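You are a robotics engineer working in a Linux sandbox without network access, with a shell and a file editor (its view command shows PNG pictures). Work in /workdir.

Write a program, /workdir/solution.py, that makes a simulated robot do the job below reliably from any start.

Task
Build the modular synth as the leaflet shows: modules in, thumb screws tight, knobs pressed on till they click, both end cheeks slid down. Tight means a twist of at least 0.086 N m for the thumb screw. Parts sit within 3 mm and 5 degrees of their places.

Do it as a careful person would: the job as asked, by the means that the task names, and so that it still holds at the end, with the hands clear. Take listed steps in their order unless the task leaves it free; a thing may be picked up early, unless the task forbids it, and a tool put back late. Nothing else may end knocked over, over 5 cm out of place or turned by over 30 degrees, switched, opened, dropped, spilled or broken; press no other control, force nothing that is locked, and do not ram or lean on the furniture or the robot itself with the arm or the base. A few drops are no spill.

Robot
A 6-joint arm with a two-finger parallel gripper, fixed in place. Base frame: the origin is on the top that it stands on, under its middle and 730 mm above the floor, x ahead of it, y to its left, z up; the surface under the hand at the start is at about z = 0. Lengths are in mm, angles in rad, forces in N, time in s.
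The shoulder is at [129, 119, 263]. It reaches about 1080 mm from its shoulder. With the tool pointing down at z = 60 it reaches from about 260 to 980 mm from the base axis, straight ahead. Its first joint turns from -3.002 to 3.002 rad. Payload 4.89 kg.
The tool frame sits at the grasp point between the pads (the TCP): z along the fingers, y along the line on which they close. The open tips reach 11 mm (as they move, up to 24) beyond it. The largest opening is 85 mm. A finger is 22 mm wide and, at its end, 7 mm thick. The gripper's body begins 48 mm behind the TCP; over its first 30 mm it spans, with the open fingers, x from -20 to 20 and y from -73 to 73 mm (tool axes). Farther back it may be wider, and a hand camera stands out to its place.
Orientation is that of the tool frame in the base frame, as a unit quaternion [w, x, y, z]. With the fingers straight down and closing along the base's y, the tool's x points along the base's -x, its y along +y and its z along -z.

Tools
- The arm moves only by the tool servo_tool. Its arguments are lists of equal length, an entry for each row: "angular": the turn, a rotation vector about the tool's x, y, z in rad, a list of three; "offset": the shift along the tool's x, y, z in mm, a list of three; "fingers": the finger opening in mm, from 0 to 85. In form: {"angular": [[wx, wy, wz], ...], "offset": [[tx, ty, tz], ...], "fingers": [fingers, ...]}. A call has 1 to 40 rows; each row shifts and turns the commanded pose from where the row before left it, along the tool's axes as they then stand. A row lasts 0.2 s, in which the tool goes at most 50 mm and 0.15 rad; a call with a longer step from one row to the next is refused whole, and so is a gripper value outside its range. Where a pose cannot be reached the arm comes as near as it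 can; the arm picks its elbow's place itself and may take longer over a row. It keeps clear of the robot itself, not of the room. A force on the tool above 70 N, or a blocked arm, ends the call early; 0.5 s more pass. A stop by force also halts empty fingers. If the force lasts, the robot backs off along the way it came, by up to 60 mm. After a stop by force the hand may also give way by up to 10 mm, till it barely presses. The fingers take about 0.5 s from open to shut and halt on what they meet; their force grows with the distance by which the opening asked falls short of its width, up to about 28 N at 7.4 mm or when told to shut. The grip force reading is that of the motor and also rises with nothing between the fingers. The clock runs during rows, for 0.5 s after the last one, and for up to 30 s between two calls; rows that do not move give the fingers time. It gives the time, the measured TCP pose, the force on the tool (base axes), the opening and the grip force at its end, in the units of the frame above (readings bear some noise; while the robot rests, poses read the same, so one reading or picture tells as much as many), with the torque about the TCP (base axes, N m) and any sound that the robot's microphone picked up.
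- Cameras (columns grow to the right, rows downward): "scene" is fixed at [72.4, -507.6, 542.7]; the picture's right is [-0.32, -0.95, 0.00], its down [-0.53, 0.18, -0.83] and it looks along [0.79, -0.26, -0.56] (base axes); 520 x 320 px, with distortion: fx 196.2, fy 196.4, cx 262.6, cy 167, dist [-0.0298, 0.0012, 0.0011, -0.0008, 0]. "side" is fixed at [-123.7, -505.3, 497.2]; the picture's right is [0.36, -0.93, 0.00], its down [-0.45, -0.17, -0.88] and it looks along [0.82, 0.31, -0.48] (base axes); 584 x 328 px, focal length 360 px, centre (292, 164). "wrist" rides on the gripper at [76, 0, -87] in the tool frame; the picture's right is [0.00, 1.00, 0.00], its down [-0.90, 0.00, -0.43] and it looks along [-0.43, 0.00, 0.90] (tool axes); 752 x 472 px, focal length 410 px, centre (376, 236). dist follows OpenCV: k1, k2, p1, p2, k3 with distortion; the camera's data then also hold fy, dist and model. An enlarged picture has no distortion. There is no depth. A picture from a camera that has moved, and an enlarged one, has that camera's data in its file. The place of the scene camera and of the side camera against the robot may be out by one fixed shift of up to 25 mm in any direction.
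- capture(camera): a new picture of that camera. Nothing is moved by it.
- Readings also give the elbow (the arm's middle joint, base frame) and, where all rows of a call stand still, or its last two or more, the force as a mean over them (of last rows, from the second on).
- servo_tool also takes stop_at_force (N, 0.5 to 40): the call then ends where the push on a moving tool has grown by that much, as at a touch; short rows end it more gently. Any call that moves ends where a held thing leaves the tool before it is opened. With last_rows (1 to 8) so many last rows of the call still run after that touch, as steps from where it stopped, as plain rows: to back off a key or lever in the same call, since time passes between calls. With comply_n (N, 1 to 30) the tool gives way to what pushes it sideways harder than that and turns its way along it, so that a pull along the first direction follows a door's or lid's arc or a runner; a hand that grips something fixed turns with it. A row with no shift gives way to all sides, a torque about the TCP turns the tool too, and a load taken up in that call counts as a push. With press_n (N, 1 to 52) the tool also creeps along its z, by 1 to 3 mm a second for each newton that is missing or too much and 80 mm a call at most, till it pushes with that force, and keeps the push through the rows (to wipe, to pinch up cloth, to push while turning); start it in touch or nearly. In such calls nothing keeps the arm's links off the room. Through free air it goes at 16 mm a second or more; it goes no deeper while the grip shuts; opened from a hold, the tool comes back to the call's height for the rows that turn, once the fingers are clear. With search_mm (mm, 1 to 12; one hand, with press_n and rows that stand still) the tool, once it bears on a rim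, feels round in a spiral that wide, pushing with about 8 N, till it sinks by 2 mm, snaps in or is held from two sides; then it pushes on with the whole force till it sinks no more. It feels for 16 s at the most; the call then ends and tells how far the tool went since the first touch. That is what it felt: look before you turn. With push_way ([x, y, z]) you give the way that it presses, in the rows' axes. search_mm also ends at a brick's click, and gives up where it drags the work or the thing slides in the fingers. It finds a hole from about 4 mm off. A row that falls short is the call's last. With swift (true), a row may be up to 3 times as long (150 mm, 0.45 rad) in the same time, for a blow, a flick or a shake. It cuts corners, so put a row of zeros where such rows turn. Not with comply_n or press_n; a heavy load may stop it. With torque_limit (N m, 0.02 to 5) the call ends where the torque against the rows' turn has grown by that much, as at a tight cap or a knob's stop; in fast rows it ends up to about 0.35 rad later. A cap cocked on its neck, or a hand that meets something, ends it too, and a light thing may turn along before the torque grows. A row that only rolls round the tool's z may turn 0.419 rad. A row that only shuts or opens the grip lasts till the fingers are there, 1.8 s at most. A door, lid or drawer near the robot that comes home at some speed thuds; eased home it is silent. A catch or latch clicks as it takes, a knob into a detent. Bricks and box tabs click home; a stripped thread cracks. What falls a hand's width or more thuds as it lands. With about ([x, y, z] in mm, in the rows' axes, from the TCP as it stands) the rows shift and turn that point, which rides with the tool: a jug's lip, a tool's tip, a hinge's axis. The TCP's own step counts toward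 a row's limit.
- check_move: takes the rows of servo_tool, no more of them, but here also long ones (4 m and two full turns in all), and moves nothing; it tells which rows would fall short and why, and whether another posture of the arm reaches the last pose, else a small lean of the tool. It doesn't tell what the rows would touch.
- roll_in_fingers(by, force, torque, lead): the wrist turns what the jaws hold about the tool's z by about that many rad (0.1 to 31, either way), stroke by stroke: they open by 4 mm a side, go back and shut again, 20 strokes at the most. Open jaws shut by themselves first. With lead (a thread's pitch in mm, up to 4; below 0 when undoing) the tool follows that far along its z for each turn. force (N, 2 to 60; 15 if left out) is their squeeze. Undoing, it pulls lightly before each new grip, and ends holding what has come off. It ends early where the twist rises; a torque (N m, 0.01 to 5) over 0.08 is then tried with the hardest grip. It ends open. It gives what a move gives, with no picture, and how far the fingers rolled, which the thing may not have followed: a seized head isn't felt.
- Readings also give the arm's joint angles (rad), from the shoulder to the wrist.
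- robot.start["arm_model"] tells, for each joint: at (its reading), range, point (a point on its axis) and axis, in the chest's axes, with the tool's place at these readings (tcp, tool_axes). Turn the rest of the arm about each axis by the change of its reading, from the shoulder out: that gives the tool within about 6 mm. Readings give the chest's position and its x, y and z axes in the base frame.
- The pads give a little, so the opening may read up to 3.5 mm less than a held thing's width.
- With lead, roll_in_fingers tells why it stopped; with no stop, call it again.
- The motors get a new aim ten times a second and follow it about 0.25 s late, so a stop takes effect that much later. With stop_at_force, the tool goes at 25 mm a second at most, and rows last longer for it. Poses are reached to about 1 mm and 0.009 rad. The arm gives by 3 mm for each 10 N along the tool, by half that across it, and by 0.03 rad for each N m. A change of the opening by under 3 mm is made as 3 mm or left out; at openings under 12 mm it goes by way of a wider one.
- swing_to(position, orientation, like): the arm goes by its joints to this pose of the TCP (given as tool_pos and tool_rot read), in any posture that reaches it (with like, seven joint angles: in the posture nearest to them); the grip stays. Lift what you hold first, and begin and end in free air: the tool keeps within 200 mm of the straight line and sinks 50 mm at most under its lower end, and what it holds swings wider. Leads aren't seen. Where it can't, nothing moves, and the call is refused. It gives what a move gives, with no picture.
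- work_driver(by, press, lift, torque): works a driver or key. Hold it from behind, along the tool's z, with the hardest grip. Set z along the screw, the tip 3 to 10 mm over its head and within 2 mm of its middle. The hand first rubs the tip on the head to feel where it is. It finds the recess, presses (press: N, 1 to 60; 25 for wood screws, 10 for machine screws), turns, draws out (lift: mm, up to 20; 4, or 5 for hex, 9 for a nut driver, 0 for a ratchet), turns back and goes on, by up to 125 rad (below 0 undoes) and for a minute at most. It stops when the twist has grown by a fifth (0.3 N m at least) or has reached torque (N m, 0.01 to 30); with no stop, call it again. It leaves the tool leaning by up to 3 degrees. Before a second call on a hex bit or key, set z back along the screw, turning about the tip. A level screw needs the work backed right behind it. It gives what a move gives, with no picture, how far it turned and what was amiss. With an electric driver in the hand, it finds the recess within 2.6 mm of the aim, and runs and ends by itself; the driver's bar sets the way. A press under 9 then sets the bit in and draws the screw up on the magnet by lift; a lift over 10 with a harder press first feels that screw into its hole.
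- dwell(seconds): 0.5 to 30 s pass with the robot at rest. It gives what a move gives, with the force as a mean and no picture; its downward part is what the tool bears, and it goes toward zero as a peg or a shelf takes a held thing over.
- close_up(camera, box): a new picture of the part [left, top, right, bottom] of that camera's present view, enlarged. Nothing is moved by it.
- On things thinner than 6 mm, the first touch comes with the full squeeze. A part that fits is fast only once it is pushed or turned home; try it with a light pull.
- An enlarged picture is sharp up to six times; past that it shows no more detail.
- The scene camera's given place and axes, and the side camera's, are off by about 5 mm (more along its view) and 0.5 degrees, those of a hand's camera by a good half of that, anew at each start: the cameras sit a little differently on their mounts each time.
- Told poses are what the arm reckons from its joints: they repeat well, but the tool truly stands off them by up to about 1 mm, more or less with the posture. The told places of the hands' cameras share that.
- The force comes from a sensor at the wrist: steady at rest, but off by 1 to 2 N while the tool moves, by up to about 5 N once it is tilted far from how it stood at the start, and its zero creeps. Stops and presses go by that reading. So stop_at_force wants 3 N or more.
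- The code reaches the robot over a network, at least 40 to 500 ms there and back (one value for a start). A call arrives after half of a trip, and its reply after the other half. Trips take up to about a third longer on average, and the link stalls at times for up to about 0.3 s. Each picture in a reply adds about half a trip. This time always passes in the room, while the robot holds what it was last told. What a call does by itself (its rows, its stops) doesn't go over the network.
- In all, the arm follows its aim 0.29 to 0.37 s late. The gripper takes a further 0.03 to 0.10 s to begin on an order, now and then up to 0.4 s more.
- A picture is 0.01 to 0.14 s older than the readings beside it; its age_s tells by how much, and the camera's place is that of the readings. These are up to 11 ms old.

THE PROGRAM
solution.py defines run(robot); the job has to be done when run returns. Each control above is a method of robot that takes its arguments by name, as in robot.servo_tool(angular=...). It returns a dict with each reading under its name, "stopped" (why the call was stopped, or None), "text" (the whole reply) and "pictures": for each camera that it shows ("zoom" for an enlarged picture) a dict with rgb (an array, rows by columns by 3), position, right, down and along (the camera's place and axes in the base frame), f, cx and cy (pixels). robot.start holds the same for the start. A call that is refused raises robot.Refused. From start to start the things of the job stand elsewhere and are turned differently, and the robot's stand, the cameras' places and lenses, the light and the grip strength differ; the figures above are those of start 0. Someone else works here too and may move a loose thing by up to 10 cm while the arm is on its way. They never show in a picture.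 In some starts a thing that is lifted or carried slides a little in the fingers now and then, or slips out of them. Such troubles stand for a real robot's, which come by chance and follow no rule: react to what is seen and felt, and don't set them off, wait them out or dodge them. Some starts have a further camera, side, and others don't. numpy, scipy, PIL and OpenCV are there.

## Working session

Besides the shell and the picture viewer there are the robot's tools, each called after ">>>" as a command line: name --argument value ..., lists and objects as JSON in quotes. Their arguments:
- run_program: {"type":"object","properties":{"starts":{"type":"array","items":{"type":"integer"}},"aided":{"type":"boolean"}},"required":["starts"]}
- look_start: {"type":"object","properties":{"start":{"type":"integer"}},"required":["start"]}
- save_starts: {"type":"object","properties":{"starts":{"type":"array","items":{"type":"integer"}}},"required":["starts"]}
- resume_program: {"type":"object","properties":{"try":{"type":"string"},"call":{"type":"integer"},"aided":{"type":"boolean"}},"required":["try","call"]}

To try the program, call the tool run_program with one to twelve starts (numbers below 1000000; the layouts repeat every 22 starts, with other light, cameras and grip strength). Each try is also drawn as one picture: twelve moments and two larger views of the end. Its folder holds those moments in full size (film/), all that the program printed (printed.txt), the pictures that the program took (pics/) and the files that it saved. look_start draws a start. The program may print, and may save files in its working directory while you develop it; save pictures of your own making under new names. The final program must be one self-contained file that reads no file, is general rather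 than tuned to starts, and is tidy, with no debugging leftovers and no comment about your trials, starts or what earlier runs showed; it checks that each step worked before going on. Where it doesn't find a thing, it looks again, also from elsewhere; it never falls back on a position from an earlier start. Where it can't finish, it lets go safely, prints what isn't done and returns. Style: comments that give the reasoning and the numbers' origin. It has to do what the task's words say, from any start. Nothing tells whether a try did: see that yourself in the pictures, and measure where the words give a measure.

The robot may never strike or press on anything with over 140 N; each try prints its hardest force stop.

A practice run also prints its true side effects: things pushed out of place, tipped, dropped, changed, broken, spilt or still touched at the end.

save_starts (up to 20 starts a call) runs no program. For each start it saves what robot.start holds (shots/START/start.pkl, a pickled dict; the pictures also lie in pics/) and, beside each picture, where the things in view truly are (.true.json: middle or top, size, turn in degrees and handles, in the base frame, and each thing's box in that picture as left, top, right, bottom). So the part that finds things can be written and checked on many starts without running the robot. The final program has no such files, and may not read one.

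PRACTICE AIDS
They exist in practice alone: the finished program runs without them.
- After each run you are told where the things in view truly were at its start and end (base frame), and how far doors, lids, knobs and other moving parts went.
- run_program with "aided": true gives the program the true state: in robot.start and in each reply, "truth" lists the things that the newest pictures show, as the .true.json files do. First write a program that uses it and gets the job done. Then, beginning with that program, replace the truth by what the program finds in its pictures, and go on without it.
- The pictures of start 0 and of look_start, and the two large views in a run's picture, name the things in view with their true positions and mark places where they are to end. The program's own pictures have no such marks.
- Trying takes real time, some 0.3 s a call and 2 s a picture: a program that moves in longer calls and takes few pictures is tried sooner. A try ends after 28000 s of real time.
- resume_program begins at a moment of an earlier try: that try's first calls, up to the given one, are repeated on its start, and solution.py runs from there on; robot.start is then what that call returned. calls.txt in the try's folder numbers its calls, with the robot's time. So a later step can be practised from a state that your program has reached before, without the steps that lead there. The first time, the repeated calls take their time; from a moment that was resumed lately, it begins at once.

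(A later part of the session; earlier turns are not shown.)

```bash
cd /workdir; ls; wc -l src/*; cat src/00_head.py src/10_geometry.py src/20_shapes.py
```

```text
base.py
build.py
c0.npy
data
dev_collect.py
dev_tail.py
dv.py
e1.py
e2.py
ed.py
ev.py
geo0.py
lg.sh
mont.py
p.py
pics
py
rs.py
runs
shots
solution.py
src
st1.py
st2.py
start0
t1.py
t10.py
t11.py
t12.py
t13.py
t14.py
t15.py
t16.py
t17.py
t18.py
t19.py
t2.py
t20.py
t21.py
t22.py
t23.py
t24.py
t25.py
t26.py
t27.py
t28.py
t3.py
t4.py
t5.py
t6.py
t7.py
t8.py
t9.py
tools_truth.py
v
x1.py
x2.py
x3.py
x4.py
     9 src/00_head.py
   140 src/10_geometry.py
   276 src/20_shapes.py
   258 src/30_fit.py
   284 src/40_survey.py
   441 src/50_plan.py
    98 src/60_arm.py
   514 src/70_job.py
  2020 total
"""Builds the modular synth: four modules, four thumb screws, eight knobs and two end cheeks.

Only the wrist camera is used. An overview from ten places finds the parts by their colours; each one is
then measured from close by, by laying the edges of its known shape on the picture. A planner picks a
grasp that also works at the part's seat, and where there is none, it first sets the part down in a free
place. Part and seat are measured together just before they meet, the last millimetres go by touch, and
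every step is checked before the next one begins. After any mishap the table is looked over anew.
"""

import collections
import contextlib
import copy
import functools
import heapq
import itertools

import cv2
import numpy as np
from scipy import ndimage, optimize, spatial
from scipy.spatial.transform import Rotation

X, Y, Z = np.eye(3)
DEG = np.pi / 180


class Trouble(Exception):
    """A step did not work. The message says which, and what was seen or felt."""


class Lost(Trouble):
    """A thing is not where it was last seen."""


class Blocked(Trouble):
    """The arm cannot get to where it is sent."""


# ------------------------------------------------------------------------------------------------
# Poses: 4 x 4 matrices, lengths in mm
# ------------------------------------------------------------------------------------------------

def pose(axes=np.eye(3), place=(0, 0, 0)):
    matrix = np.eye(4)
    matrix[:3, :3], matrix[:3, 3] = axes, place
    return matrix


def shift(place):
    return pose(place=place)


def turn(vector):
    return pose(Rotation.from_rotvec(vector).as_matrix())


def flat(x, y, yaw, z=0.0):
    """The pose of a thing that stands level."""
    return shift((x, y, z)) @ turn(yaw * Z)


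def inverse(frame):
    return pose(frame[:3, :3].T, -frame[:3, :3].T @ frame[:3, 3])


def apply(frame, points):
    return np.asarray(points, float) @ frame[:3, :3].T + frame[:3, 3]


def unit(vectors):
    return vectors / np.maximum(np.linalg.norm(vectors, axis=-1, keepdims=True), 1e-9)


def yaw_of(frame):
    return np.arctan2(frame[1, 0], frame[0, 0])


def heading(angle):
    return np.array([np.cos(angle), np.sin(angle), 0.0])


def turn_between(first, second):
    """The rotation vector from one pose to another, in the first one's axes."""
    return Rotation.from_matrix(first[:3, :3].T @ second[:3, :3]).as_rotvec()


def distance(first, second):
    return np.linalg.norm(first[:3, 3] - second[:3, 3])


def downward(yaw, pitch=0.0, roll=0.0):
    """Tool axes with the fingers down and the camera looking towards yaw.

    A positive pitch swings the fingertips back towards the camera's side, which puts the camera on top.
    """
    return turn(yaw * Z) @ pose(np.diag([-1.0, 1.0, -1.0])) @ turn(pitch * Y) @ turn(roll * X)


class Kinematics:
    """The arm in closed form: a turning base, three parallel joints and two more at the wrist."""

    def __init__(self, start):
        model = start["arm_model"]
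        points, axes = np.array(model["point"]), np.array(model["axis"])
        tcp, across = np.array(model["tcp"]), axes[1]
        wrist = points[6] + axes[6] * ((points[5] - points[6]) @ axes[6])
        self.shoulder = points[0] + start["chest position"]
        self.upper, self.fore, self.link = (
            np.linalg.norm(np.cross(far - near, across))
            for near, far in ((points[1], points[3]), (points[3], points[4]), (points[4], wrist)))
        self.sideways = (wrist - points[0]) @ across
        self.tool = np.linalg.norm(tcp - wrist)
        self.ranges = np.delete(model["range"], 2, axis=0)     # the third entry is a dummy joint

    def chain(self, joints):
        """The tool's pose, the elbow, the forearm's end and the arm's sideways direction."""
        base, lift, bend, pitch, swing, roll = joints
        out, across = heading(base), heading(base + np.pi / 2)
        elbow = self.shoulder + self.upper * (np.sin(lift) * out + np.cos(lift) * Z)
        end = elbow + self.fore * (np.sin(lift + bend) * out + np.cos(lift + bend) * Z)
        frame = turn(base * Z) @ turn((lift + bend - pitch) * Y)
        wrist = end + self.link * frame[:3, 0] + self.sideways * across
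        frame = frame @ turn((np.pi / 2 - swing) * X) @ downward(-roll)
        return pose(frame[:3, :3], wrist + self.tool * frame[:3, 2]), elbow, end, across

    def solve(self, tool):
        """Joint angles for a tool pose in the start's posture, or None if there are none to spare."""
        along = tool[:3, 2]
        wrist = tool[:3, 3] - self.tool * along - self.shoulder
        radius = np.hypot(wrist[0], wrist[1])
        if radius < 1.2 * self.sideways:
            return None
        base = np.arctan2(wrist[1], wrist[0]) - np.arcsin(self.sideways / radius)
        out, across = heading(base), heading(base + np.pi / 2)
        swing = np.arccos(np.clip(along @ across, -1, 1))
        lean = np.arctan2(-along @ out, -along[2])
        ahead, up = wrist @ out - self.link * np.cos(lean), wrist[2] + self.link * np.sin(lean)
        cosine = (ahead ** 2 + up ** 2 - self.upper ** 2 - self.fore ** 2) / (2 * self.upper * self.fore)
        if abs(cosine) > 1 or np.sin(swing) < 0.3:
            return None
        bend = np.arccos(cosine)
        lift = np.arctan2(ahead, up) - np.arctan2(self.fore * np.sin(bend), self.upper + self.fore * cosine)
        back = -(np.cos(lean) * out - np.sin(lean) * Z)
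        roll = np.arctan2(np.cross(along, back) @ tool[:3, 0], back @ tool[:3, 0])
        joints = np.array([base, lift, bend, lift + bend - lean, swing, roll])
        # The elbow needs more room than the rest: nearly straight, it swings far for a millimetre, and
        # folded, it brings the wrist against the shoulder.
        spare = np.array([0.05, 0.05, 0.13, 0.05, 0.05, 0.08])
        inside = (joints > self.ranges[:, 0] + spare) & (joints < self.ranges[:, 1] - spare)
        return joints if inside.all() else None


# ------------------------------------------------------------------------------------------------
# Shapes: the kit's parts and the hand, as measured in close pictures from several sides
# ------------------------------------------------------------------------------------------------

def box(xs, ys, zs, is_round=False):
    low, high = np.sort([xs, ys, zs]).T
    return [*(low + high) / 2, *(high - low) / 2, is_round]


def rod(radius, zs, x=0.0, y=0.0):
    return box((x - radius, x + radius), (y - radius, y + radius), zs, True)


def span(half):
    return -half, half


def line(first, second, step=3.0):
    """Edge samples are rows of a point and the edge's direction there."""
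    first, second = np.array(first, float), np.array(second, float)
    count = max(1, round(np.linalg.norm(second - first) / step))
    points = first + np.outer((np.arange(count) + 0.5) / count, second - first)
    return np.c_[points, np.tile(unit(second - first), (count, 1))]


def path(corners, step=3.0):
    return np.vstack([line(first, second, step) for first, second in zip(corners, corners[1:])])


def oblong(xs, ys, z, step=3.0):
    return path([(xs[i], ys[j], z) for i, j in ((0, 0), (1, 0), (1, 1), (0, 1), (0, 0))], step)


def circle(radius, z, x=0.0, y=0.0, count=16):
    angles = (np.arange(count) + 0.5) * 2 * np.pi / count
    cos, sin = np.cos(angles), np.sin(angles)
    return np.c_[x + radius * cos, y + radius * sin, np.full(count, z), -sin, cos, np.zeros(count)]


class Shape:
    """Solids (boxes and rods along z) for touching and hiding, and the edges that a camera sees.

    Some outlines depend on the line of sight: flanks lists (radius, from, to) for round things, and
    rounding is the radius of the edges of a block that shows no sharp edge but its silhouette. The
    edges in under lie in deep shadow unless the thing has toppled and is seen from its side or below.
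    """

    def __init__(self, solids, edges=(np.zeros((0, 6)),), flanks=(), rounding=0.0, under=()):
        self.solids = solids = np.array(solids, float)
        self.middles, self.halves, self.is_round = solids[:, :3], solids[:, 3:6], solids[:, 6] > 0
        self.edges, self.flanks, self.rounding, self.under = np.vstack(edges), flanks, rounding, under
        self.low, self.high = (self.middles - self.halves).min(axis=0), (self.middles + self.halves).max(axis=0)
        self.middle, self.radius = (self.low + self.high) / 2, np.linalg.norm(self.high - self.low) / 2
        self.bulk = np.average(self.middles, axis=0, weights=self.halves.prod(axis=1))

    def gap(self, points):
        """The distance from each point to the nearest solid, below zero inside."""
        offsets = np.abs(points[:, None] - self.middles)
        beyond = offsets - self.halves
        radial = np.hypot(offsets[..., 0], offsets[..., 1]) - self.halves[:, 0]
        beyond[..., 0] = np.where(self.is_round, radial, beyond[..., 0])
        beyond[..., 1] = np.where(self.is_round, -np.inf, beyond[..., 1])
        outside = np.linalg.norm(np.maximum(beyond, 0), axis=2)
        return (outside + np.minimum(beyond.max(axis=2), 0)).min(axis=1)

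    def hides(self, eye, points, swell):
        """Which points lie behind the solids, grown by swell, as seen from eye."""
        rays, start, halves = (points - eye)[:, None] + 1e-9, eye - self.middles, self.halves + swell
        first, second = (-halves - start) / rays, (halves - start) / rays
        enter, leave = np.minimum(first, second).max(axis=2), np.maximum(first, second).min(axis=2)
        square = (rays[..., :2] ** 2).sum(axis=2)
        nearest = -(rays[..., :2] * start[:, :2]).sum(axis=2) / square
        chord = nearest ** 2 - ((start[:, :2] ** 2).sum(axis=1) - halves[:, 0] ** 2) / square
        chord = np.where(self.is_round, np.sign(chord) * np.sqrt(np.abs(chord)), np.inf)
        enter, leave = np.maximum(enter, nearest - chord), np.minimum(leave, nearest + chord)
        return (np.maximum(enter, 0) < np.minimum(leave, 1)).any(axis=1)

    def outline(self, eye):
        """The edge samples that the shape itself does not hide from eye."""
        edges = [self.edges, *(self.under if unit(eye - self.middle)[2] < 0.4 else ())]
        for radius, low, high in self.flanks:
            reach = np.hypot(eye[0], eye[1])
            for side in (-1, 1) if reach > 2 * radius else ():
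                x, y, _ = radius * heading(np.arctan2(eye[1], eye[0]) + side * np.arccos(radius / reach))
                edges.append(line((x, y, low), (x, y, high), step=0.8))
        for along, first, second in (np.roll(np.eye(3), roll, axis=0) for roll in range(3) if self.rounding):
            core = self.halves[0] - self.rounding
            for one, other in itertools.product((first, -first), (second, -second)):
                middle = self.middles[0] + (one + other) * core
                if (one @ (eye - middle)) * (other @ (eye - middle)) < 0:
                    out = unit(np.cross(along, eye - middle))
                    middle = middle + self.rounding * out * np.sign(out @ (one + other))
                    edges.append(line(middle - along * core, middle + along * core, step=2))
        edges = np.vstack(edges)
        return edges[~self.hides(eye, edges[:, :3], -0.25 - 0.3 * self.rounding)]

    def skin(self, index, step):
        """Points about step apart all over one solid."""
        half = self.halves[index]
        axes = [np.linspace(-size, size, int(np.ceil(2 * size / step)) + 1) for size in half]
        points = np.stack(np.meshgrid(*axes), axis=-1).reshape(-1, 3)
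        points = points[(np.abs(points) > half - 1e-6).any(axis=1)]
        if self.is_round[index]:
            points[:, :2] *= half[0] / np.maximum(np.hypot(points[:, :1], points[:, 1:2]), half[0])
        return points + self.middles[index]

    def points(self):
        return np.vstack([self.skin(index, max(self.radius / 7, 4)) for index in range(len(self.solids))])


# The skiff: x along its rails, y towards the rear rail, which has the threaded holes.
BAYS = (-76.95, -25.65, 25.65, 76.95)
RAIL_TOP, RAIL_END, FLOOR_TOP = 52.0, 106.7, 7.0
HOLE_Y, SHAFT_Y, JACK = 58.9, 25.0, (16.0, -51.0)
SKIFF = Shape(
    [box(span(RAIL_END), span(68.8), (0, RAIL_TOP)), box(span(124), span(69), (0, FLOOR_TOP)),
     box(span(113.2), span(24), (0, 49.5))],
    [oblong(span(RAIL_END), (side * 51.2, side * 68.8), RAIL_TOP) for side in (-1, 1)]
    + [circle(1.9, RAIL_TOP, x, HOLE_Y, count=10) for x in BAYS])

# A module: a can under a panel with a handle and two shafts. Its y is the skiff's once it is seated.
PANEL_TOP, PANEL_THICK = 28.0, 2.0
MODULE = Shape(
    [box(span(25.15), span(64.2), (PANEL_TOP - PANEL_THICK, PANEL_TOP)), box(span(22), span(50), (0, 26.5)),
     box(span(6), span(11), (27, 47.5))]
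    + [rod(radius, (27, top), 0, y) for y in span(SHAFT_Y) for radius, top in ((3, 43), (5.5, 31))]
    + [rod(4, (27, 30.7), x, JACK[1]) for x in span(JACK[0])],
    [oblong(span(25.15), span(64.2), PANEL_TOP)]
    + [circle(radius, PANEL_TOP, 0, y, count=24) for y in span(SHAFT_Y) for radius in (10.6, 12.5)]
    + [circle(2.5, PANEL_TOP, 0, y, count=10) for y in span(HOLE_Y)]
    + [circle(radius, 30.7, x, JACK[1], count=10) for x in span(JACK[0]) for radius in (1.6, 3.9)],
    under=[oblong(span(21.7), span(49.7), z) for z in (0.3, PANEL_TOP - PANEL_THICK)] + [oblong(span(5.7), span(10.7), 47.2)]
    + [line((x, y, 1), (x, y, 25)) for x in span(21.6) for y in span(49.6)])
MODULE_SEATED = RAIL_TOP - (PANEL_TOP - PANEL_THICK)


@functools.cache
def skiff_with(modules):
    """The skiff and its first modules as one shape, for their panels hide most of its own edges."""
    offsets = [np.array([x, 0, MODULE_SEATED, 0, 0, 0, 0]) for x in BAYS[:modules]]
    return Shape(np.vstack([SKIFF.solids, *(MODULE.solids + offset for offset in offsets)]),
                 [SKIFF.edges, *(MODULE.edges + offset[:6] for offset in offsets)])


# An end cheek: its slot opens downward and towards -x.
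CHEEK_HALF, CHEEK_TOP, SLOT_HALF = 8.0, 56.0, 21.0
CHEEK = Shape(
    [box(span(CHEEK_HALF), span(68.8), (0.4, CHEEK_TOP - 0.4))],
    [line((-CHEEK_HALF, y, 0), (-CHEEK_HALF, y, 44), step=2) for y in span(SLOT_HALF)]
    + [line((-CHEEK_HALF, -SLOT_HALF, 46), (-CHEEK_HALF, SLOT_HALF, 46), step=2)]
    + [line((-6.5, y, CHEEK_TOP - 0.7), (6.5, y, CHEEK_TOP - 0.7), step=0.7) for y in span(68.7)], rounding=1.5)

# A thumb screw stands on its tip: shank, collar and knurled head.
SCREW = Shape(
    [rod(1.8, (0, 10.5)), rod(4.9, (10, 14.5)), rod(7.9, (14, 23.8))],
    [circle(7.9, 14, count=32), circle(7.7, 23.8, count=32), circle(4.9, 10, count=20), circle(0.85, 0, count=8)],
    [(1.8, 1.5, 10), (4.9, 10, 14), (7.9, 14, 23.5)])

KNOB_TOP = 17.0
KNOB = Shape(
    [rod(9.5, (0, 15.4)), rod(8, (15, KNOB_TOP))],
    [circle(9.5, 0, count=32), circle(9.5, 15.4, count=32), circle(8, KNOB_TOP, count=32), circle(3.2, 0, count=24)],
    [(9.5, 0, 15.4)])


def resting(shape, degrees, axis=Y):
    """A shape's pose on the table when it is tipped over by so much, with its bulk above the origin."""
    tipped = turn(degrees * DEG * axis)
    x, y, _ = apply(tipped, shape.bulk)
    return shift((-x, -y, -apply(tipped, shape.points)[:, 2].min())) @ tipped


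# How each part can come to rest, by stages. From the first it can be taken to its seat, and each other
# one is a quarter turn of the hand or less from the one before. The angles follow from the solids.
RESTS = {
    MODULE: [[resting(MODULE, angle) for angle in angles] for angles in ((0,), span(83), (*span(134.5), 180))],
    CHEEK: [[resting(CHEEK, 0)], [resting(CHEEK, angle, X) for angle in span(90)],
            [resting(CHEEK, angle) for angle in (*span(90), 180)]],
    SCREW: [[resting(SCREW, angle)] for angle in (90, 180)],
    KNOB: [[resting(KNOB, angle)] for angle in (0, 90, 180)],
}

# A wooden strip, in whose holes screws may stand.
STRIP_TOP, STRIP_HOLES = 18.0, (-75.0, -25.0, 25.0, 75.0)
STRIP = Shape(
    [box(span(100), span(17.8), (0, STRIP_TOP))],
    [oblong(span(100), span(17.8), STRIP_TOP)] + [circle(2.5, STRIP_TOP, x, count=8) for x in STRIP_HOLES])

# A leaflet's sheet, from the middle of its lower edge. It leans back by 30 degrees on a hollow stand.
LEAFLET_HALF, LEAFLET_LENGTH, LEAFLET_LEAN, LEAFLET_FOOT = 210.0, 304.0, 30 * DEG, 195.0
LEAFLET = Shape(
    [box(span(LEAFLET_HALF), (-4, 0), (0, LEAFLET_LENGTH)), box(span(LEAFLET_HALF - 20), (-100, 0), (0, LEAFLET_LENGTH))],
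    [path([(x, 0, z) for x, z in ((-LEAFLET_HALF, LEAFLET_LENGTH), (-LEAFLET_HALF, 0), (LEAFLET_HALF, 0),
                                  (LEAFLET_HALF, LEAFLET_LENGTH))], step=8)])

PAD_HALF, PAD_THICK = 11.0, 7.0


def tip_depth(opening):
    """How far the fingertips reach beyond the TCP. They swing on links of 57 mm, farthest near 10 mm."""
    return 24 - 57.15 + np.sqrt(57.15 ** 2 - (opening / 2 - 4.9) ** 2)


class Hand:
    """The gripper, its camera and the last wrist joint in the tool frame, at one opening."""

    def __init__(self, opening):
        tip, inner = tip_depth(opening), opening / 2
        # Each solid with the room that it has to keep and the spacing of the points that stand for it.
        parts = [(box(span(20), span(40), (-95, -46)), 5, 15), (rod(38, (-135, -78)), 6, 14),
                 (rod(40, (-200, -135)), 10, 20), (box((36, 99), span(13), (-120, -83)), 6, 12),
                 (box((-56, -36), span(20), (-126, -82)), 6, 14)]
        for side in (-1, 1):
            def finger(half, near, far, zs):
                return box(span(half), (side * near, side * far), zs)
            parts += [(finger(PAD_HALF, inner, inner + PAD_THICK, (tip - 37.5, tip)), 0.7, 5),
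                      (finger(7.5, inner + PAD_THICK, inner + 13.5, (tip - 40, tip - 4.5)), 1.2, 6),
                      (finger(14, inner, inner + 33, (tip - 58, tip - 39)), 3, 10),
                      (finger(14, 35, 62 + opening / 8, (-85, tip - 55)), 4, 15)]
        self.shape = Shape([solid for solid, _, _ in parts])
        skins = [self.shape.skin(index, step) for index, (_, _, step) in enumerate(parts)]
        self.points = np.vstack(skins)
        self.room = np.concatenate([np.full(len(skin), part[1]) for skin, part in zip(skins, parts)])
        # Only the fingers may go so low that they could meet a small thing that was overlooked.
        self.floor = self.room + 20 * (self.room > 3)
        # What can come between the camera and the work: the fingers, with their links' front edges.
        self.fingers = Shape([solid for solid, _, _ in parts[5:]])


@functools.cache
def hand_at(opening):
    return Hand(opening)


class Thing:
    """A named shape at a pose."""

    def __init__(self, name, shape, frame):
        self.name, self.shape, self.frame = name, shape, frame

    def at(self, frame):
        return Thing(self.name, self.shape, frame)

    @property
    def middle(self):
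        return apply(self.frame, self.shape.middle)

    @property
    def bulk(self):
        return apply(self.frame, self.shape.bulk)

    @property
    def points(self):
        return apply(self.frame, self.shape.points)

    @property
    def stage(self):
        """At which stage of RESTS a part is. One that leans on something is past them all."""
        up = self.frame[2, :3]
        up = np.array([-np.hypot(up[0], up[1]), 0, up[2]]) if self.shape.flanks else up
        stages = [stage for stage, rests in enumerate(RESTS[self.shape]) for rest in rests if rest[2, :3] @ up > 0.99]
        return 0 if up[2] > 0.99 else min(stages, default=len(RESTS[self.shape]))

    def gap(self, points):
        return self.shape.gap(apply(inverse(self.frame), points))

    def hides(self, eye, points, swell):
        into = inverse(self.frame)
        return self.shape.hides(apply(into, eye), apply(into, points), swell)

    def outline(self, eye):
        edges = self.shape.outline(apply(inverse(self.frame), eye))
        return apply(self.frame, edges[:, :3]), edges[:, 3:] @ self.frame[:3, :3].T
```

```bash
cd /workdir; cat src/50_plan.py
```

```text
# ------------------------------------------------------------------------------------------------
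# Planning: where the hand can go, and how it can hold a part both where it lies and where it belongs
# ------------------------------------------------------------------------------------------------

# Where each shape can be gripped: the middle of the grip, the axis of closing (None for any way
# across a round thing), the width, how far below that middle the pads may end, and a cost.
GRIPS = {
    MODULE: [((0, 0, 38), X, 12, (7,), 0.0), ((0, 0, 41), Y, 22, (9, 6), 0.8)],
    CHEEK: [((0, y, 49), X, 16, (8,), abs(y) / 60) for y in (-8, 8, -24, 24, -42, 42)],
    SCREW: [((0, 0, 21), None, 16, (7, 4), 0.0), ((0, 0, 12), Z, 24, (7,), 1.0)],
    KNOB: [((0, 0, 10), None, 19, (6, 4), 0.0), ((0, 0, 8.5), Z, 17, (7,), 1.0)],
}

# A module on its side is stood up by its handle's upper corner; any deeper, the fingers meet the shafts.
CORNER_GRIPS = [((x, 0, 45.5), Y, 22, (5, 4), 0.0) for x in span(3)]

PITCHES = np.array([0, 6, -6, 12, -12, 24, -24, 35, -35, 45, -45, 54, -54]) * DEG

# The robot's own base plate, and the space beside it that no camera has looked into.
STAND = Thing("stand", Shape([box((-200, 165), span(225), (0, 110)), box((-400, 70), (-900, 0), (0, 300))]), np.eye(4))

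# The forearm and the wrist are about 80 mm thick; this radius keeps a little room round them. From its
# own parts, the robot stays farther away.
BALL, OWN_ROOM = 52.0, 62.0

# Nothing loose is higher than the skiff with its knobs, 75 mm, wherever someone may have put it.
CLEAR_HEIGHT = 90.0

# A pose high over the middle of the table, from which every other one is easy to get to.
HUB = shift((550, -180, 330)) @ downward(-0.4)

# A place for a part: its pose, how far above that the fingers let go, the turns that do as well, and
# whether it is a seat, where the aim has to be measured and corrected.
Place = collections.namedtuple("Place", "frame let_go leeway is_seat", defaults=[False])
Grasp = collections.namedtuple("Grasp", "tool hover lifted opening width held askew")


class World:
    """All that is known to stand on the table, and the questions that a move has to ask of it."""

    def __init__(self, kinematics):
        self.kinematics = kinematics
        self.room = self.skiff = self.strip = None
        self.loose, self.filled = [], []
        # Tool poses that have failed in the present step, whatever the cause was.
        self.barred = []
        # A module has a little play in its bay, and takes its shafts and its hole along.
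        self.offsets = collections.defaultdict(pose)

    @property
    def modules(self):
        return sum(seat.shape is MODULE for seat in self.filled)

    @property
    def assembly(self):
        return Thing("skiff", skiff_with(self.modules), self.skiff.frame)

    def wanted(self, seats):
        return [seat.name for seat in seats if seat not in self.filled]

    def around_assembly(self):
        return self.loose + [self.seated(seat) for seat in self.filled if seat.shape is not MODULE]

    def seated(self, seat):
        # A screw has to pass both the panel's hole and the rail's.
        offset = between(pose(), self.offsets[seat.host or seat], 0.5 if seat.shape is SCREW else 1)
        return Thing(seat.name, seat.shape, self.skiff.frame @ offset @ seat.frame)

    def place_of(self, seat):
        return Place(self.seated(seat).frame, seat.way[-1][1], spins(24 if seat.shape.flanks else 1), True)

    def things(self, but=None):
        known = [self.room and self.room.leaflet, self.skiff, self.strip, *self.loose]
        return [thing for thing in known if thing and thing is not but] + [
            self.seated(seat) for seat in self.filled if seat is not but]

    def arm_balls(self, joints):
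        """The middles of balls that stand for the upper arm, the forearm and the wrist's two elbows."""
        tool, elbow, end, across = self.kinematics.chain(joints)
        aside = self.kinematics.sideways * across
        knee, wrist = end + aside, tool[:3, 3] - self.kinematics.tool * tool[:3, 2]
        return (np.linspace(self.kinematics.shoulder, elbow, 8) + aside,
                np.array([*np.linspace(elbow, end, 8)[2:], end - 25 * across]),
                np.array([end + 60 * across, knee, knee - 25 * unit(wrist - knee), wrist, wrist - 25 * tool[:3, 2]]))

    def spare(self, tool, opening, things, held=None, ease=0.0):
        """By how much the arm, the hand and what it holds clear everything, up to 15 mm.

        The robot keeps clear of itself anyway, so on the way it may come closer to itself by ease.
        """
        joints = self.kinematics.solve(tool)
        if joints is None or any(distance(tool, bad) < 20 and np.linalg.norm(turn_between(tool, bad)) < 0.2 for bad in self.barred):
            return -np.inf
        hand = hand_at(round(opening))
        points, room = apply(tool, hand.points), hand.room
        upper, fore, wrist = self.arm_balls(joints)
        balls = np.vstack([fore, wrist])
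        own = min(spatial.distance.cdist(upper, points).min() - OWN_ROOM / 2, spatial.distance.cdist(fore, points).min(),
                  STAND.gap(balls).min())
        least = min(15.0, own - OWN_ROOM + ease, (points[:, 2] - hand.floor).min())
        if held is not None:
            points = np.vstack([points, apply(tool @ held.frame, held.shape.points)])
            room = np.r_[room, np.full(len(held.shape.points), 1.5)]
        least = min(least, (STAND.gap(points[points[:, 0] < 200]) - 5).min(initial=np.inf))
        if self.room:
            least = min(least, (points[:, 2] - self.room.height(points) - room).min())
        points, room = np.vstack([points, balls]), np.r_[room, np.full(len(balls), BALL)]
        if self.room:
            walls = np.minimum(self.room.far - points[:, 0], points[:, 1] - self.room.side) - 3
            least = min(least, (np.minimum(walls, points[:, 2]) - room).min())
        low = points[:, 2] - room
        for thing in things:
            middle = thing.middle
            near = low < middle[2] + thing.shape.radius + 15
            near[near] = np.linalg.norm(points[near] - middle, axis=1) < thing.shape.radius + room[near] + 15
            if least >= 0 and near.any():
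                least = min(least, (thing.gap(points[near]) - room[near]).min())
        return least

    def spare_along(self, poses, opening, things, held=None, ease=0.0):
        least = np.inf
        for tool in poses:
            least = min(least, self.spare(tool, opening, things, held, ease))
            if least < 0:
                break
        return least

    def sweep(self, joints, goal, step):
        """Poses at most step mm apart that take the joints evenly to a goal."""
        target = self.kinematics.solve(goal)
        for count in itertools.count(max(1, int(distance(self.kinematics.chain(joints)[0], goal) / step))):
            poses = [self.kinematics.chain(between)[0] for between in np.linspace(joints, target, count + 1)]
            if all(distance(*pair) < step and np.linalg.norm(turn_between(*pair)) < 0.14 for pair in zip(poses, poses[1:])):
                return poses[1:-1] + [goal]

    def raised(self, tool, opening, held, height):
        """The pose straight above, with all of the hand over a height; drawn in where reach demands."""
        lowest = apply(tool, hand_at(round(opening)).points)[:, 2].min()
        if held is not None:
            lowest = min(lowest, apply(tool @ held.frame, held.shape.points)[:, 2].min())
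        for inward in (0, 15, 40, 80, 140):
            above = shift(max(height - lowest, 0) * Z - inward * unit(tool[:3, 3] * (1, 1, 0))) @ tool
            if self.kinematics.solve(above) is not None:
                return above
        return None

    def route(self, tool, joints, goal, opening, held):
        """Poses that lead up, across and down to a goal without touching anything."""
        things = self.things()
        if self.kinematics.solve(goal) is None:
            raise Blocked("a pose is out of reach")
        # Where the hand starts among things, it is enough that rising makes matters no worse.
        at_start = min(self.spare(tool, opening, things, held, 5) - 1, 0)
        for height in (CLEAR_HEIGHT, 170, 280):
            first, last = (self.raised(end, opening, held, height) for end in (tool, goal))
            if first is None or last is None:
                continue
            up, down = straight(tool, first, 30), straight(last, goal, 22)
            if (min((self.spare(row, opening, things, held, 5) for row in up), default=0) < at_start
                    or self.spare_along(down[:-1], opening, things, held, 5) < 0):
                continue
            # The way across keeps 4 mm to spare, unless one of its ends has less.
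            needed = np.clip(min(self.spare(end, opening, things, held, 9) for end in (first, last)) - 1, 0, 4)
            # A slanting hand that spins would sweep its camera through the forearm; an upright one does not.
            # Near a wall, the hand has room to turn only once it is drawn in.
            for stops in ([last], [righted(last), last], [righted(first), righted(last), last], [HUB, last],
                          [drawn_in(first), drawn_in(last), last], [drawn_in(first), HUB, drawn_in(last), last]):
                starts = [self.kinematics.solve(stop) for stop in [first, *stops]]
                starts[0] = starts[0] if up else joints
                if any(start is None for start in starts):
                    continue
                across = [row for start, stop in zip(starts, stops) for row in self.sweep(start, stop, 45)]
                halves = [between(*pair, 0.5) for pair in zip(across, across[1:])]
                if self.spare_along(across[1:-1] + halves, opening, things, held, 9) >= needed:
                    return up + across + down
        raise Blocked("there is no free way for the arm")

    def views(self, thing, away):
        """Free poses from which the camera sees a thing, clear above the fingertips, with their worth."""
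        things, outward = self.things(), np.arctan2(thing.middle[1], thing.middle[0])
        others = [other for other in things if distance(other.frame, thing.frame) > 0.1]
        for aside, pitch in itertools.product(np.arange(-2.5, 2.6, 0.5), (0.05, -0.3, -0.6)):
            tool = aimed_at(thing.middle, outward + aside, pitch, away)
            if self.spare(tool, 85, things) >= 10:
                eye = apply(tool, CAMERA_AT)
                seen = in_sight(eye, thing.outline(eye)[0], thing, others).mean()
                yield tool, unit(thing.middle - eye), seen - 0.03 * abs(aside) + 0.05 * pitch

    def ways_to(self, place, held, width, things, enough=np.inf):
        """Tool poses that set a held thing in a place, with their spare room, the best first."""
        found = []
        for tool, fall in poses_for(place, held, width):
            above = [shift(rise * Z) @ tool for rise in (0, 12, 35, 80)]
            spare = min(self.spare(tool, width, things), self.spare_along(above, width + LET_GO, things))
            # An elbow that is bent by 0.5 rad keeps 25 mm of reach in hand.
            if spare >= 0 and self.kinematics.solve(tool)[2] > 0.5 * place.is_seat:
                # A wrist near the middle of its range leaves room to correct the aim.
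                found.append((min(spare, 4) - 0.4 * abs(self.kinematics.solve(tool)[5]) - fall, tool))
                if len(found) >= enough:
                    break
        return [tool for _, tool in sorted(found, key=lambda pair: -pair[0])]

    def grasps(self, part, askew, place=None):
        """The grasps that reach a part and lift it without touching anything else, the best first.

        With a place, only those that can turn the part as it has to lie there.
        """
        others, waiting = self.things(but=part), []
        for cost, tool, width, held in sorted(grips_on(part, askew), key=lambda grip: grip[0]):
            while waiting and waiting[0][0] <= cost:
                yield heapq.heappop(waiting)[2]
            if place and next(poses_for(place, held, width), None) is None:
                continue
            if self.spare(tool, width + 6, others) < 0 or self.spare(tool, width, others) < 0:
                continue
            extra = next((extra for extra in (16, 10, 6) if self.spare(tool, width + extra, others + [part]) >= 0), None)
            if extra is None:
                continue
            back = -tool[:3, 2]
            spare, inward = max(((min(self.spare_along([shift(far * way) @ tool for far in APPROACH], width + extra, others + [part]), 4), way)
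                                 for way in (unit(back + Z), back, Z)), key=lambda pair: pair[0])
            lifted = next((shift(UNSEAT * Z + 70 * way) @ tool for way in (Z, unit(back + Z), back) if self.spare_along(
                [shift(UNSEAT * Z + far * way) @ tool for far in (0, 15, 35, 70)], width, others, held) >= 0), None)
            if spare >= 0 and lifted is not None:
                # Neighbours may stand up to 3 mm off where they were seen, so a tight way in is a risk.
                cost += 0.25 * (4 - spare) + 0.02 * (16 - extra) + 0.1 * abs(self.kinematics.solve(tool)[5])
                hover = shift(APPROACH[-1] * inward) @ tool
                heapq.heappush(waiting, (cost, id(tool), Grasp(tool, hover, lifted, width + extra, width, held, askew)))
        yield from (grasp for _, _, grasp in sorted(waiting))

    def serves(self, grasp, place, things):
        """Whether the arm can get to a grasp, and with it can set the part in a place."""
        with contextlib.suppress(Blocked):
            return (self.ways_to(place, grasp.held, grasp.width, things, enough=1)
                    and self.route(HUB, self.kinematics.solve(HUB), grasp.hover, grasp.opening, None))
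        return False

    def direct_grasp(self, part, place):
        things = self.things(but=part)
        grasps = itertools.islice(self.grasps(part, False, place), 40 if part.stage == 0 else 0)
        return next((grasp for grasp in grasps if self.serves(grasp, place, things)), None)

    def any_grasps(self, part, place=None):
        return itertools.chain(self.grasps(part, False, place), self.grasps(part, True, place))

    @contextlib.contextmanager
    def without(self, *parts):
        loose, self.loose = self.loose, [thing for thing in self.loose if thing not in parts]
        yield
        self.loose = loose

    def blockers(self, part, place):
        """The loose parts nearby without which a part could be brought nearer to its place."""
        def in_the_way(*others):
            with self.without(*others):
                return self.relay(part, place) is not None

        # The hand and its camera take up about 170 mm round a part.
        gaps = {other: other.gap(part.points).min() for other in self.loose if other is not part and other.name != "clutter"}
        near = sorted((other for other in gaps if gaps[other] < 170), key=gaps.get)
        if not near or not in_the_way(*near):
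            return []
        return [other for other in near if in_the_way(other)] or near

    def free_spots(self, but):
        """Bare places on the table with the most room round them, where the arm works easily."""
        points = level(5, 10).reshape(-1, 3)
        # Wood farther than this from the side wall may be the floor: the table is 800 mm deep.
        bare = self.room.bare & (MAP_Y < self.room.side + 780)[:, None]
        room = np.minimum(CELL * ndimage.distance_transform_edt(bare)[::10, ::10].ravel(), 130)
        for thing in self.things(but):
            room = np.minimum(room, thing.gap(points))
        worth = room - 0.15 * np.abs(np.hypot(points[:, 0], points[:, 1]) - 620) + 0.1 * points[:, 1]
        spots = []
        for index in np.argsort(-worth)[:300]:
            if all(np.linalg.norm(points[index, :2] - spot[:2]) > 70 for spot in spots):
                spots.append(np.r_[points[index, :2], room[index]])
        return spots[:4]

    def stopovers(self, shape, rest, spots):
        """Places on the table, at the spots that have room enough, for a shape that rests in one way."""
        turns = [0] if shape.flanks and abs(rest[2, 2]) > 0.9 else [0, 1, -1, 2, -2, 3, -3, 4]
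        leeway = spins(12 if shape.flanks else 1)
        # A module that is let go within 30 degrees of lying on its side comes to lie so.
        if shape is MODULE and abs(rest[2, 2]) < 0.5:
            leeway += [twisted(pose(), shape.bulk, np.r_[0, 0, 0, angle * Y]) for angle in span(17 * DEG)]
        return [Place(flat(x, y, np.arctan2(y, x) + (4 + eighths) * np.pi / 4) @ rest, 1.0, leeway)
                for x, y, room in spots for eighths in turns if room > shape.radius + 5]

    def leads_on(self, part, place, stopover):
        """Whether a part at a stopover could be taken to its place, or else be turned to an earlier stage."""
        with self.without(part):
            part = part.at(stopover.frame)
            if part.stage == 0:
                # It will come to rest a little off, one way or the other.
                slip = np.array([3, 3, 0, 0, 0, 5 * DEG])
                return all(self.direct_grasp(part.at(twisted(part.frame, part.bulk, side * slip)), place) for side in (-1, 1))
            return any(self.moves(part, part.stage - 1, [(*part.bulk[:2], np.inf)], 3))

    def moves(self, part, stage, spots, tries):
        """Pairs of a grasp and a stopover at which it can leave a part resting at a stage."""
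        things = self.things(but=part)
        for rest in RESTS[part.shape][stage]:
            stopovers = self.stopovers(part.shape, rest, spots)
            grasps = list(itertools.islice(self.any_grasps(part, stopovers[0]), tries)) if stopovers else []
            for stopover in stopovers:
                able = (grasp for grasp in grasps if self.serves(grasp, stopover, things))
                yield from ((grasp, stopover) for grasp in itertools.islice(able, 1))

    def relay(self, part, place):
        """A grasp and a stopover that bring a part as much nearer to its place as one move can, or None."""
        spots = self.free_spots(part)
        moves = (move for stage in range(len(RESTS[part.shape]))[:part.stage + 1] for move in self.moves(part, stage, spots, 12))
        return next((move for move in moves if distance(move[1].frame, part.frame) > 12 and self.leads_on(part, place, move[1])), None)

    def last_resorts(self, part):
        """Places on the table for a part that is to be set down just as it hangs in the hand."""
        hanging = shift(-np.r_[part.middle[:2], part.points[:, 2].min()]) @ part.frame
        for (x, y, _), yaw in itertools.product(self.free_spots(None), np.array([0, 1, -1, 2]) * np.pi / 2):
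            yield Place(flat(x, y, yaw) @ hanging, 1.0, spins(1))


CAMERA_AT = np.array([76.3, 0.0, -87.0])
# The line of sight through row 170 of the wrist picture, in tool axes; the fingertips stay below row 290.
CLEAR_SIGHT = np.array([-np.sin(0.285), 0.0, np.cos(0.285)])
# The distances from a grasp at which the way in is checked. It begins at the last.
APPROACH = (4, 9, 14, 20, 27, 35, 44, 55, 70, 85)
# A screw stands 10 mm deep in the strip, so every lift begins straight up.
UNSEAT = 13.0
# The fingers let go by opening this much more than the part's width.
LET_GO = 8.0


def aimed_at(point, yaw, pitch, away):
    """The tool pose from which the camera sees a point from so far away, clear of the fingers."""
    return shift(point) @ downward(yaw, pitch) @ shift(-CAMERA_AT - away * CLEAR_SIGHT)


def righted(tool):
    """The pose with the same TCP and the fingers swung straight down."""
    axis = np.cross(tool[:3, 2], -Z)
    return twisted(tool, tool[:3, 3], np.r_[0, 0, 0, unit(axis) * np.arccos(np.clip(-tool[2, 2], -1, 1))])


def drawn_in(tool):
    """The pose a quarter of the way to the hub, without a turn."""
    return shift((HUB - tool)[:3, 3] / 4) @ tool


def between(first, second, share):
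    moved = first @ turn(share * turn_between(first, second))
    moved[:3, 3] += share * (second[:3, 3] - first[:3, 3])
    return moved


def straight(first, second, step):
    """Poses along a straight line, without the first one; none if the two are the same."""
    rows = max(distance(first, second) / step, np.linalg.norm(turn_between(first, second)) / 0.12)
    count = int(np.ceil(rows - 1e-6))
    return [between(first, second, (index + 1) / count) for index in range(count)]


def poses_for(place, held, width):
    """The tool poses from which a held thing can be let go into a place, and how far it then falls."""
    hands = [hand_at(round(opening)) for opening in (width, width + LET_GO)]
    for leeway in place.leeway:
        tool = place.frame @ leeway @ inverse(held.frame)
        # Seen at less than 12 degrees, a hole in a panel shrinks to a line.
        if place.is_seat and unit(apply(tool, CAMERA_AT) - place.frame[:3, 3])[2] < np.sin(12 * DEG):
            continue
        # The hand slants by 57 degrees at most. A part that it has turned over may have to fall the last
        # bit, for the fingers then end lower than the part does.
        if tool[2, 2] < -0.55:
            lowest = min(apply(tool, held.points)[:, 2].min(), *((apply(tool, hand.points)[:, 2] - hand.floor).min() for hand in hands))
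            if lowest > -11:
                yield shift(max(place.let_go, 0.3 - lowest) * Z) @ tool, max(-lowest, 0)


def spins(count):
    return [turn(2 * np.pi * index / count * Z) for index in range(count)]


def grip_across(part):
    """A grip like those of GRIPS across the middle of a long part, however it lies."""
    points, across = apply(part.frame, part.shape.points[abs(part.shape.points[:, 1]) < PAD_HALF + 1]), unit(np.cross(part.frame[:3, 1], Z))
    aside = points @ across
    # The pads have to reach down to the widest place on either side.
    height = min(points[side * aside > (side * aside).max() - 4, 2].mean() for side in (-1, 1))
    middle = part.middle + ((aside.min() + aside.max()) / 2 - part.middle @ across) * across + (height - part.middle[2]) * Z
    return apply(inverse(part.frame), middle), across @ part.frame[:3, :3], np.ptp(aside), (7, 3), 1.0


def grips_on(part, askew):
    """Every way to close the fingers on a resting part: (cost, tool pose, width, the part in the tool).

    Where room or reach runs out, a grip may be askew or off the pads' middle. The part then swings
    round to the pads, or at least is held well enough to be set down in a better place.
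    """
    axes, is_round = part.frame[:3, :3], bool(part.shape.flanks)
    upright = abs(axes[2, 2]) > 0.9
    swivels = (0,) if is_round and upright else (0, 12, -12, 24, -24, 36, -36) if is_round else (0, 10, -10, 20, -20)
    rolls = (0, 7, -7, 14, -14) + (21, -21) * is_round
    # Swivel and roll in degrees, and a shift along the pads in mm.
    slants = [(0, 0, 0)]
    if askew:
        slants = [*itertools.product(swivels, rolls, [0]), *itertools.product(swivels, [0], (4.5, -4.5, 8, -8) * is_round)][1:]
    grips = GRIPS[part.shape]
    if not is_round and part.stage > 0 and abs(axes[2, 1]) < 0.7:
        grips = grips + [grip_across(part)] + CORNER_GRIPS * (part.shape is MODULE)
    for middle, axis, width, depths, cost in grips:
        middle, across = apply(part.frame, middle), unit(np.cross(axes[:, 2], Z)) if axis is None else axes @ axis
        if abs(across[2]) > 0.5:
            continue
        yaws = np.arctan2(across[1], across[0]) + np.array([-0.5, 0.5]) * np.pi
        yaws = np.arange(24) * np.pi / 12 if axis is None and upright else yaws
        depths = np.minimum(depths[:1] if askew else depths, middle[2] - 1)
        for yaw, pitch, depth in itertools.product(yaws, PITCHES, dict.fromkeys(depths)):
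            # The pad's lowest corner ends depth under the grip's middle, and at the middle's height
            # the pad reaches equally far ahead of it and behind it.
            slope, ahead = abs(pitch) + 1e-6, heading(yaw) * (1 if pitch <= 0 else -1)
            behind = depth * np.tan(slope)
            half = (min(depth / np.tan(slope), 2 * PAD_HALF / np.cos(slope) - behind) + behind) / 2
            tips = middle + (PAD_HALF * np.cos(slope) + behind - half) * ahead + (PAD_HALF * np.sin(slope) - depth) * Z
            square = shift(tips) @ downward(yaw, pitch) @ shift(-tip_depth(width) * Z)
            # The hand rolls with a part that leans sideways.
            square = twisted(square, middle, np.r_[0, 0, 0, np.cross(square[:3, 1], across) * (square[:3, 1] @ across) * (axis is not None)])
            # A lying screw is best taken at a slant, with the camera on top: a quarter turn then stands
            # it up with the hand slanting the other way, and the camera sees it from the side.
            price = cost + 0.1 * (depths[0] - depth) + 0.2 * max(-pitch, 0) + abs(pitch - 0.9 * (part.shape is SCREW and not upright))
            # The camera sees both ends of a cheek only if its middle is a little to the camera's side.
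            price += 0.3 * (part.shape is CHEEK and apply(inverse(square), part.middle)[0] < 0)
            for swivel, roll, aside in (slant for slant in slants if abs(slant[2]) < half - 2.5 or not slant[2]):
                shifted = shift(aside * ahead) @ square
                # The lower finger has to stay off the table.
                rise = (width / 2 + 11) * np.sin(abs(roll) * DEG)
                rise = max(rise - (middle[2] - depth - 1), 0) if is_round else rise / 2
                tool = twisted(shifted, middle, np.r_[rise * Z, roll * DEG * heading(yaw)])
                tool = twisted(tool, middle, np.r_[0, 0, 0, swivel * DEG * Z])
                yield price + (abs(swivel) + 3 * abs(roll) + 3 * abs(aside)) / 15, tool, width, part.at(inverse(shifted) @ part.frame)
```

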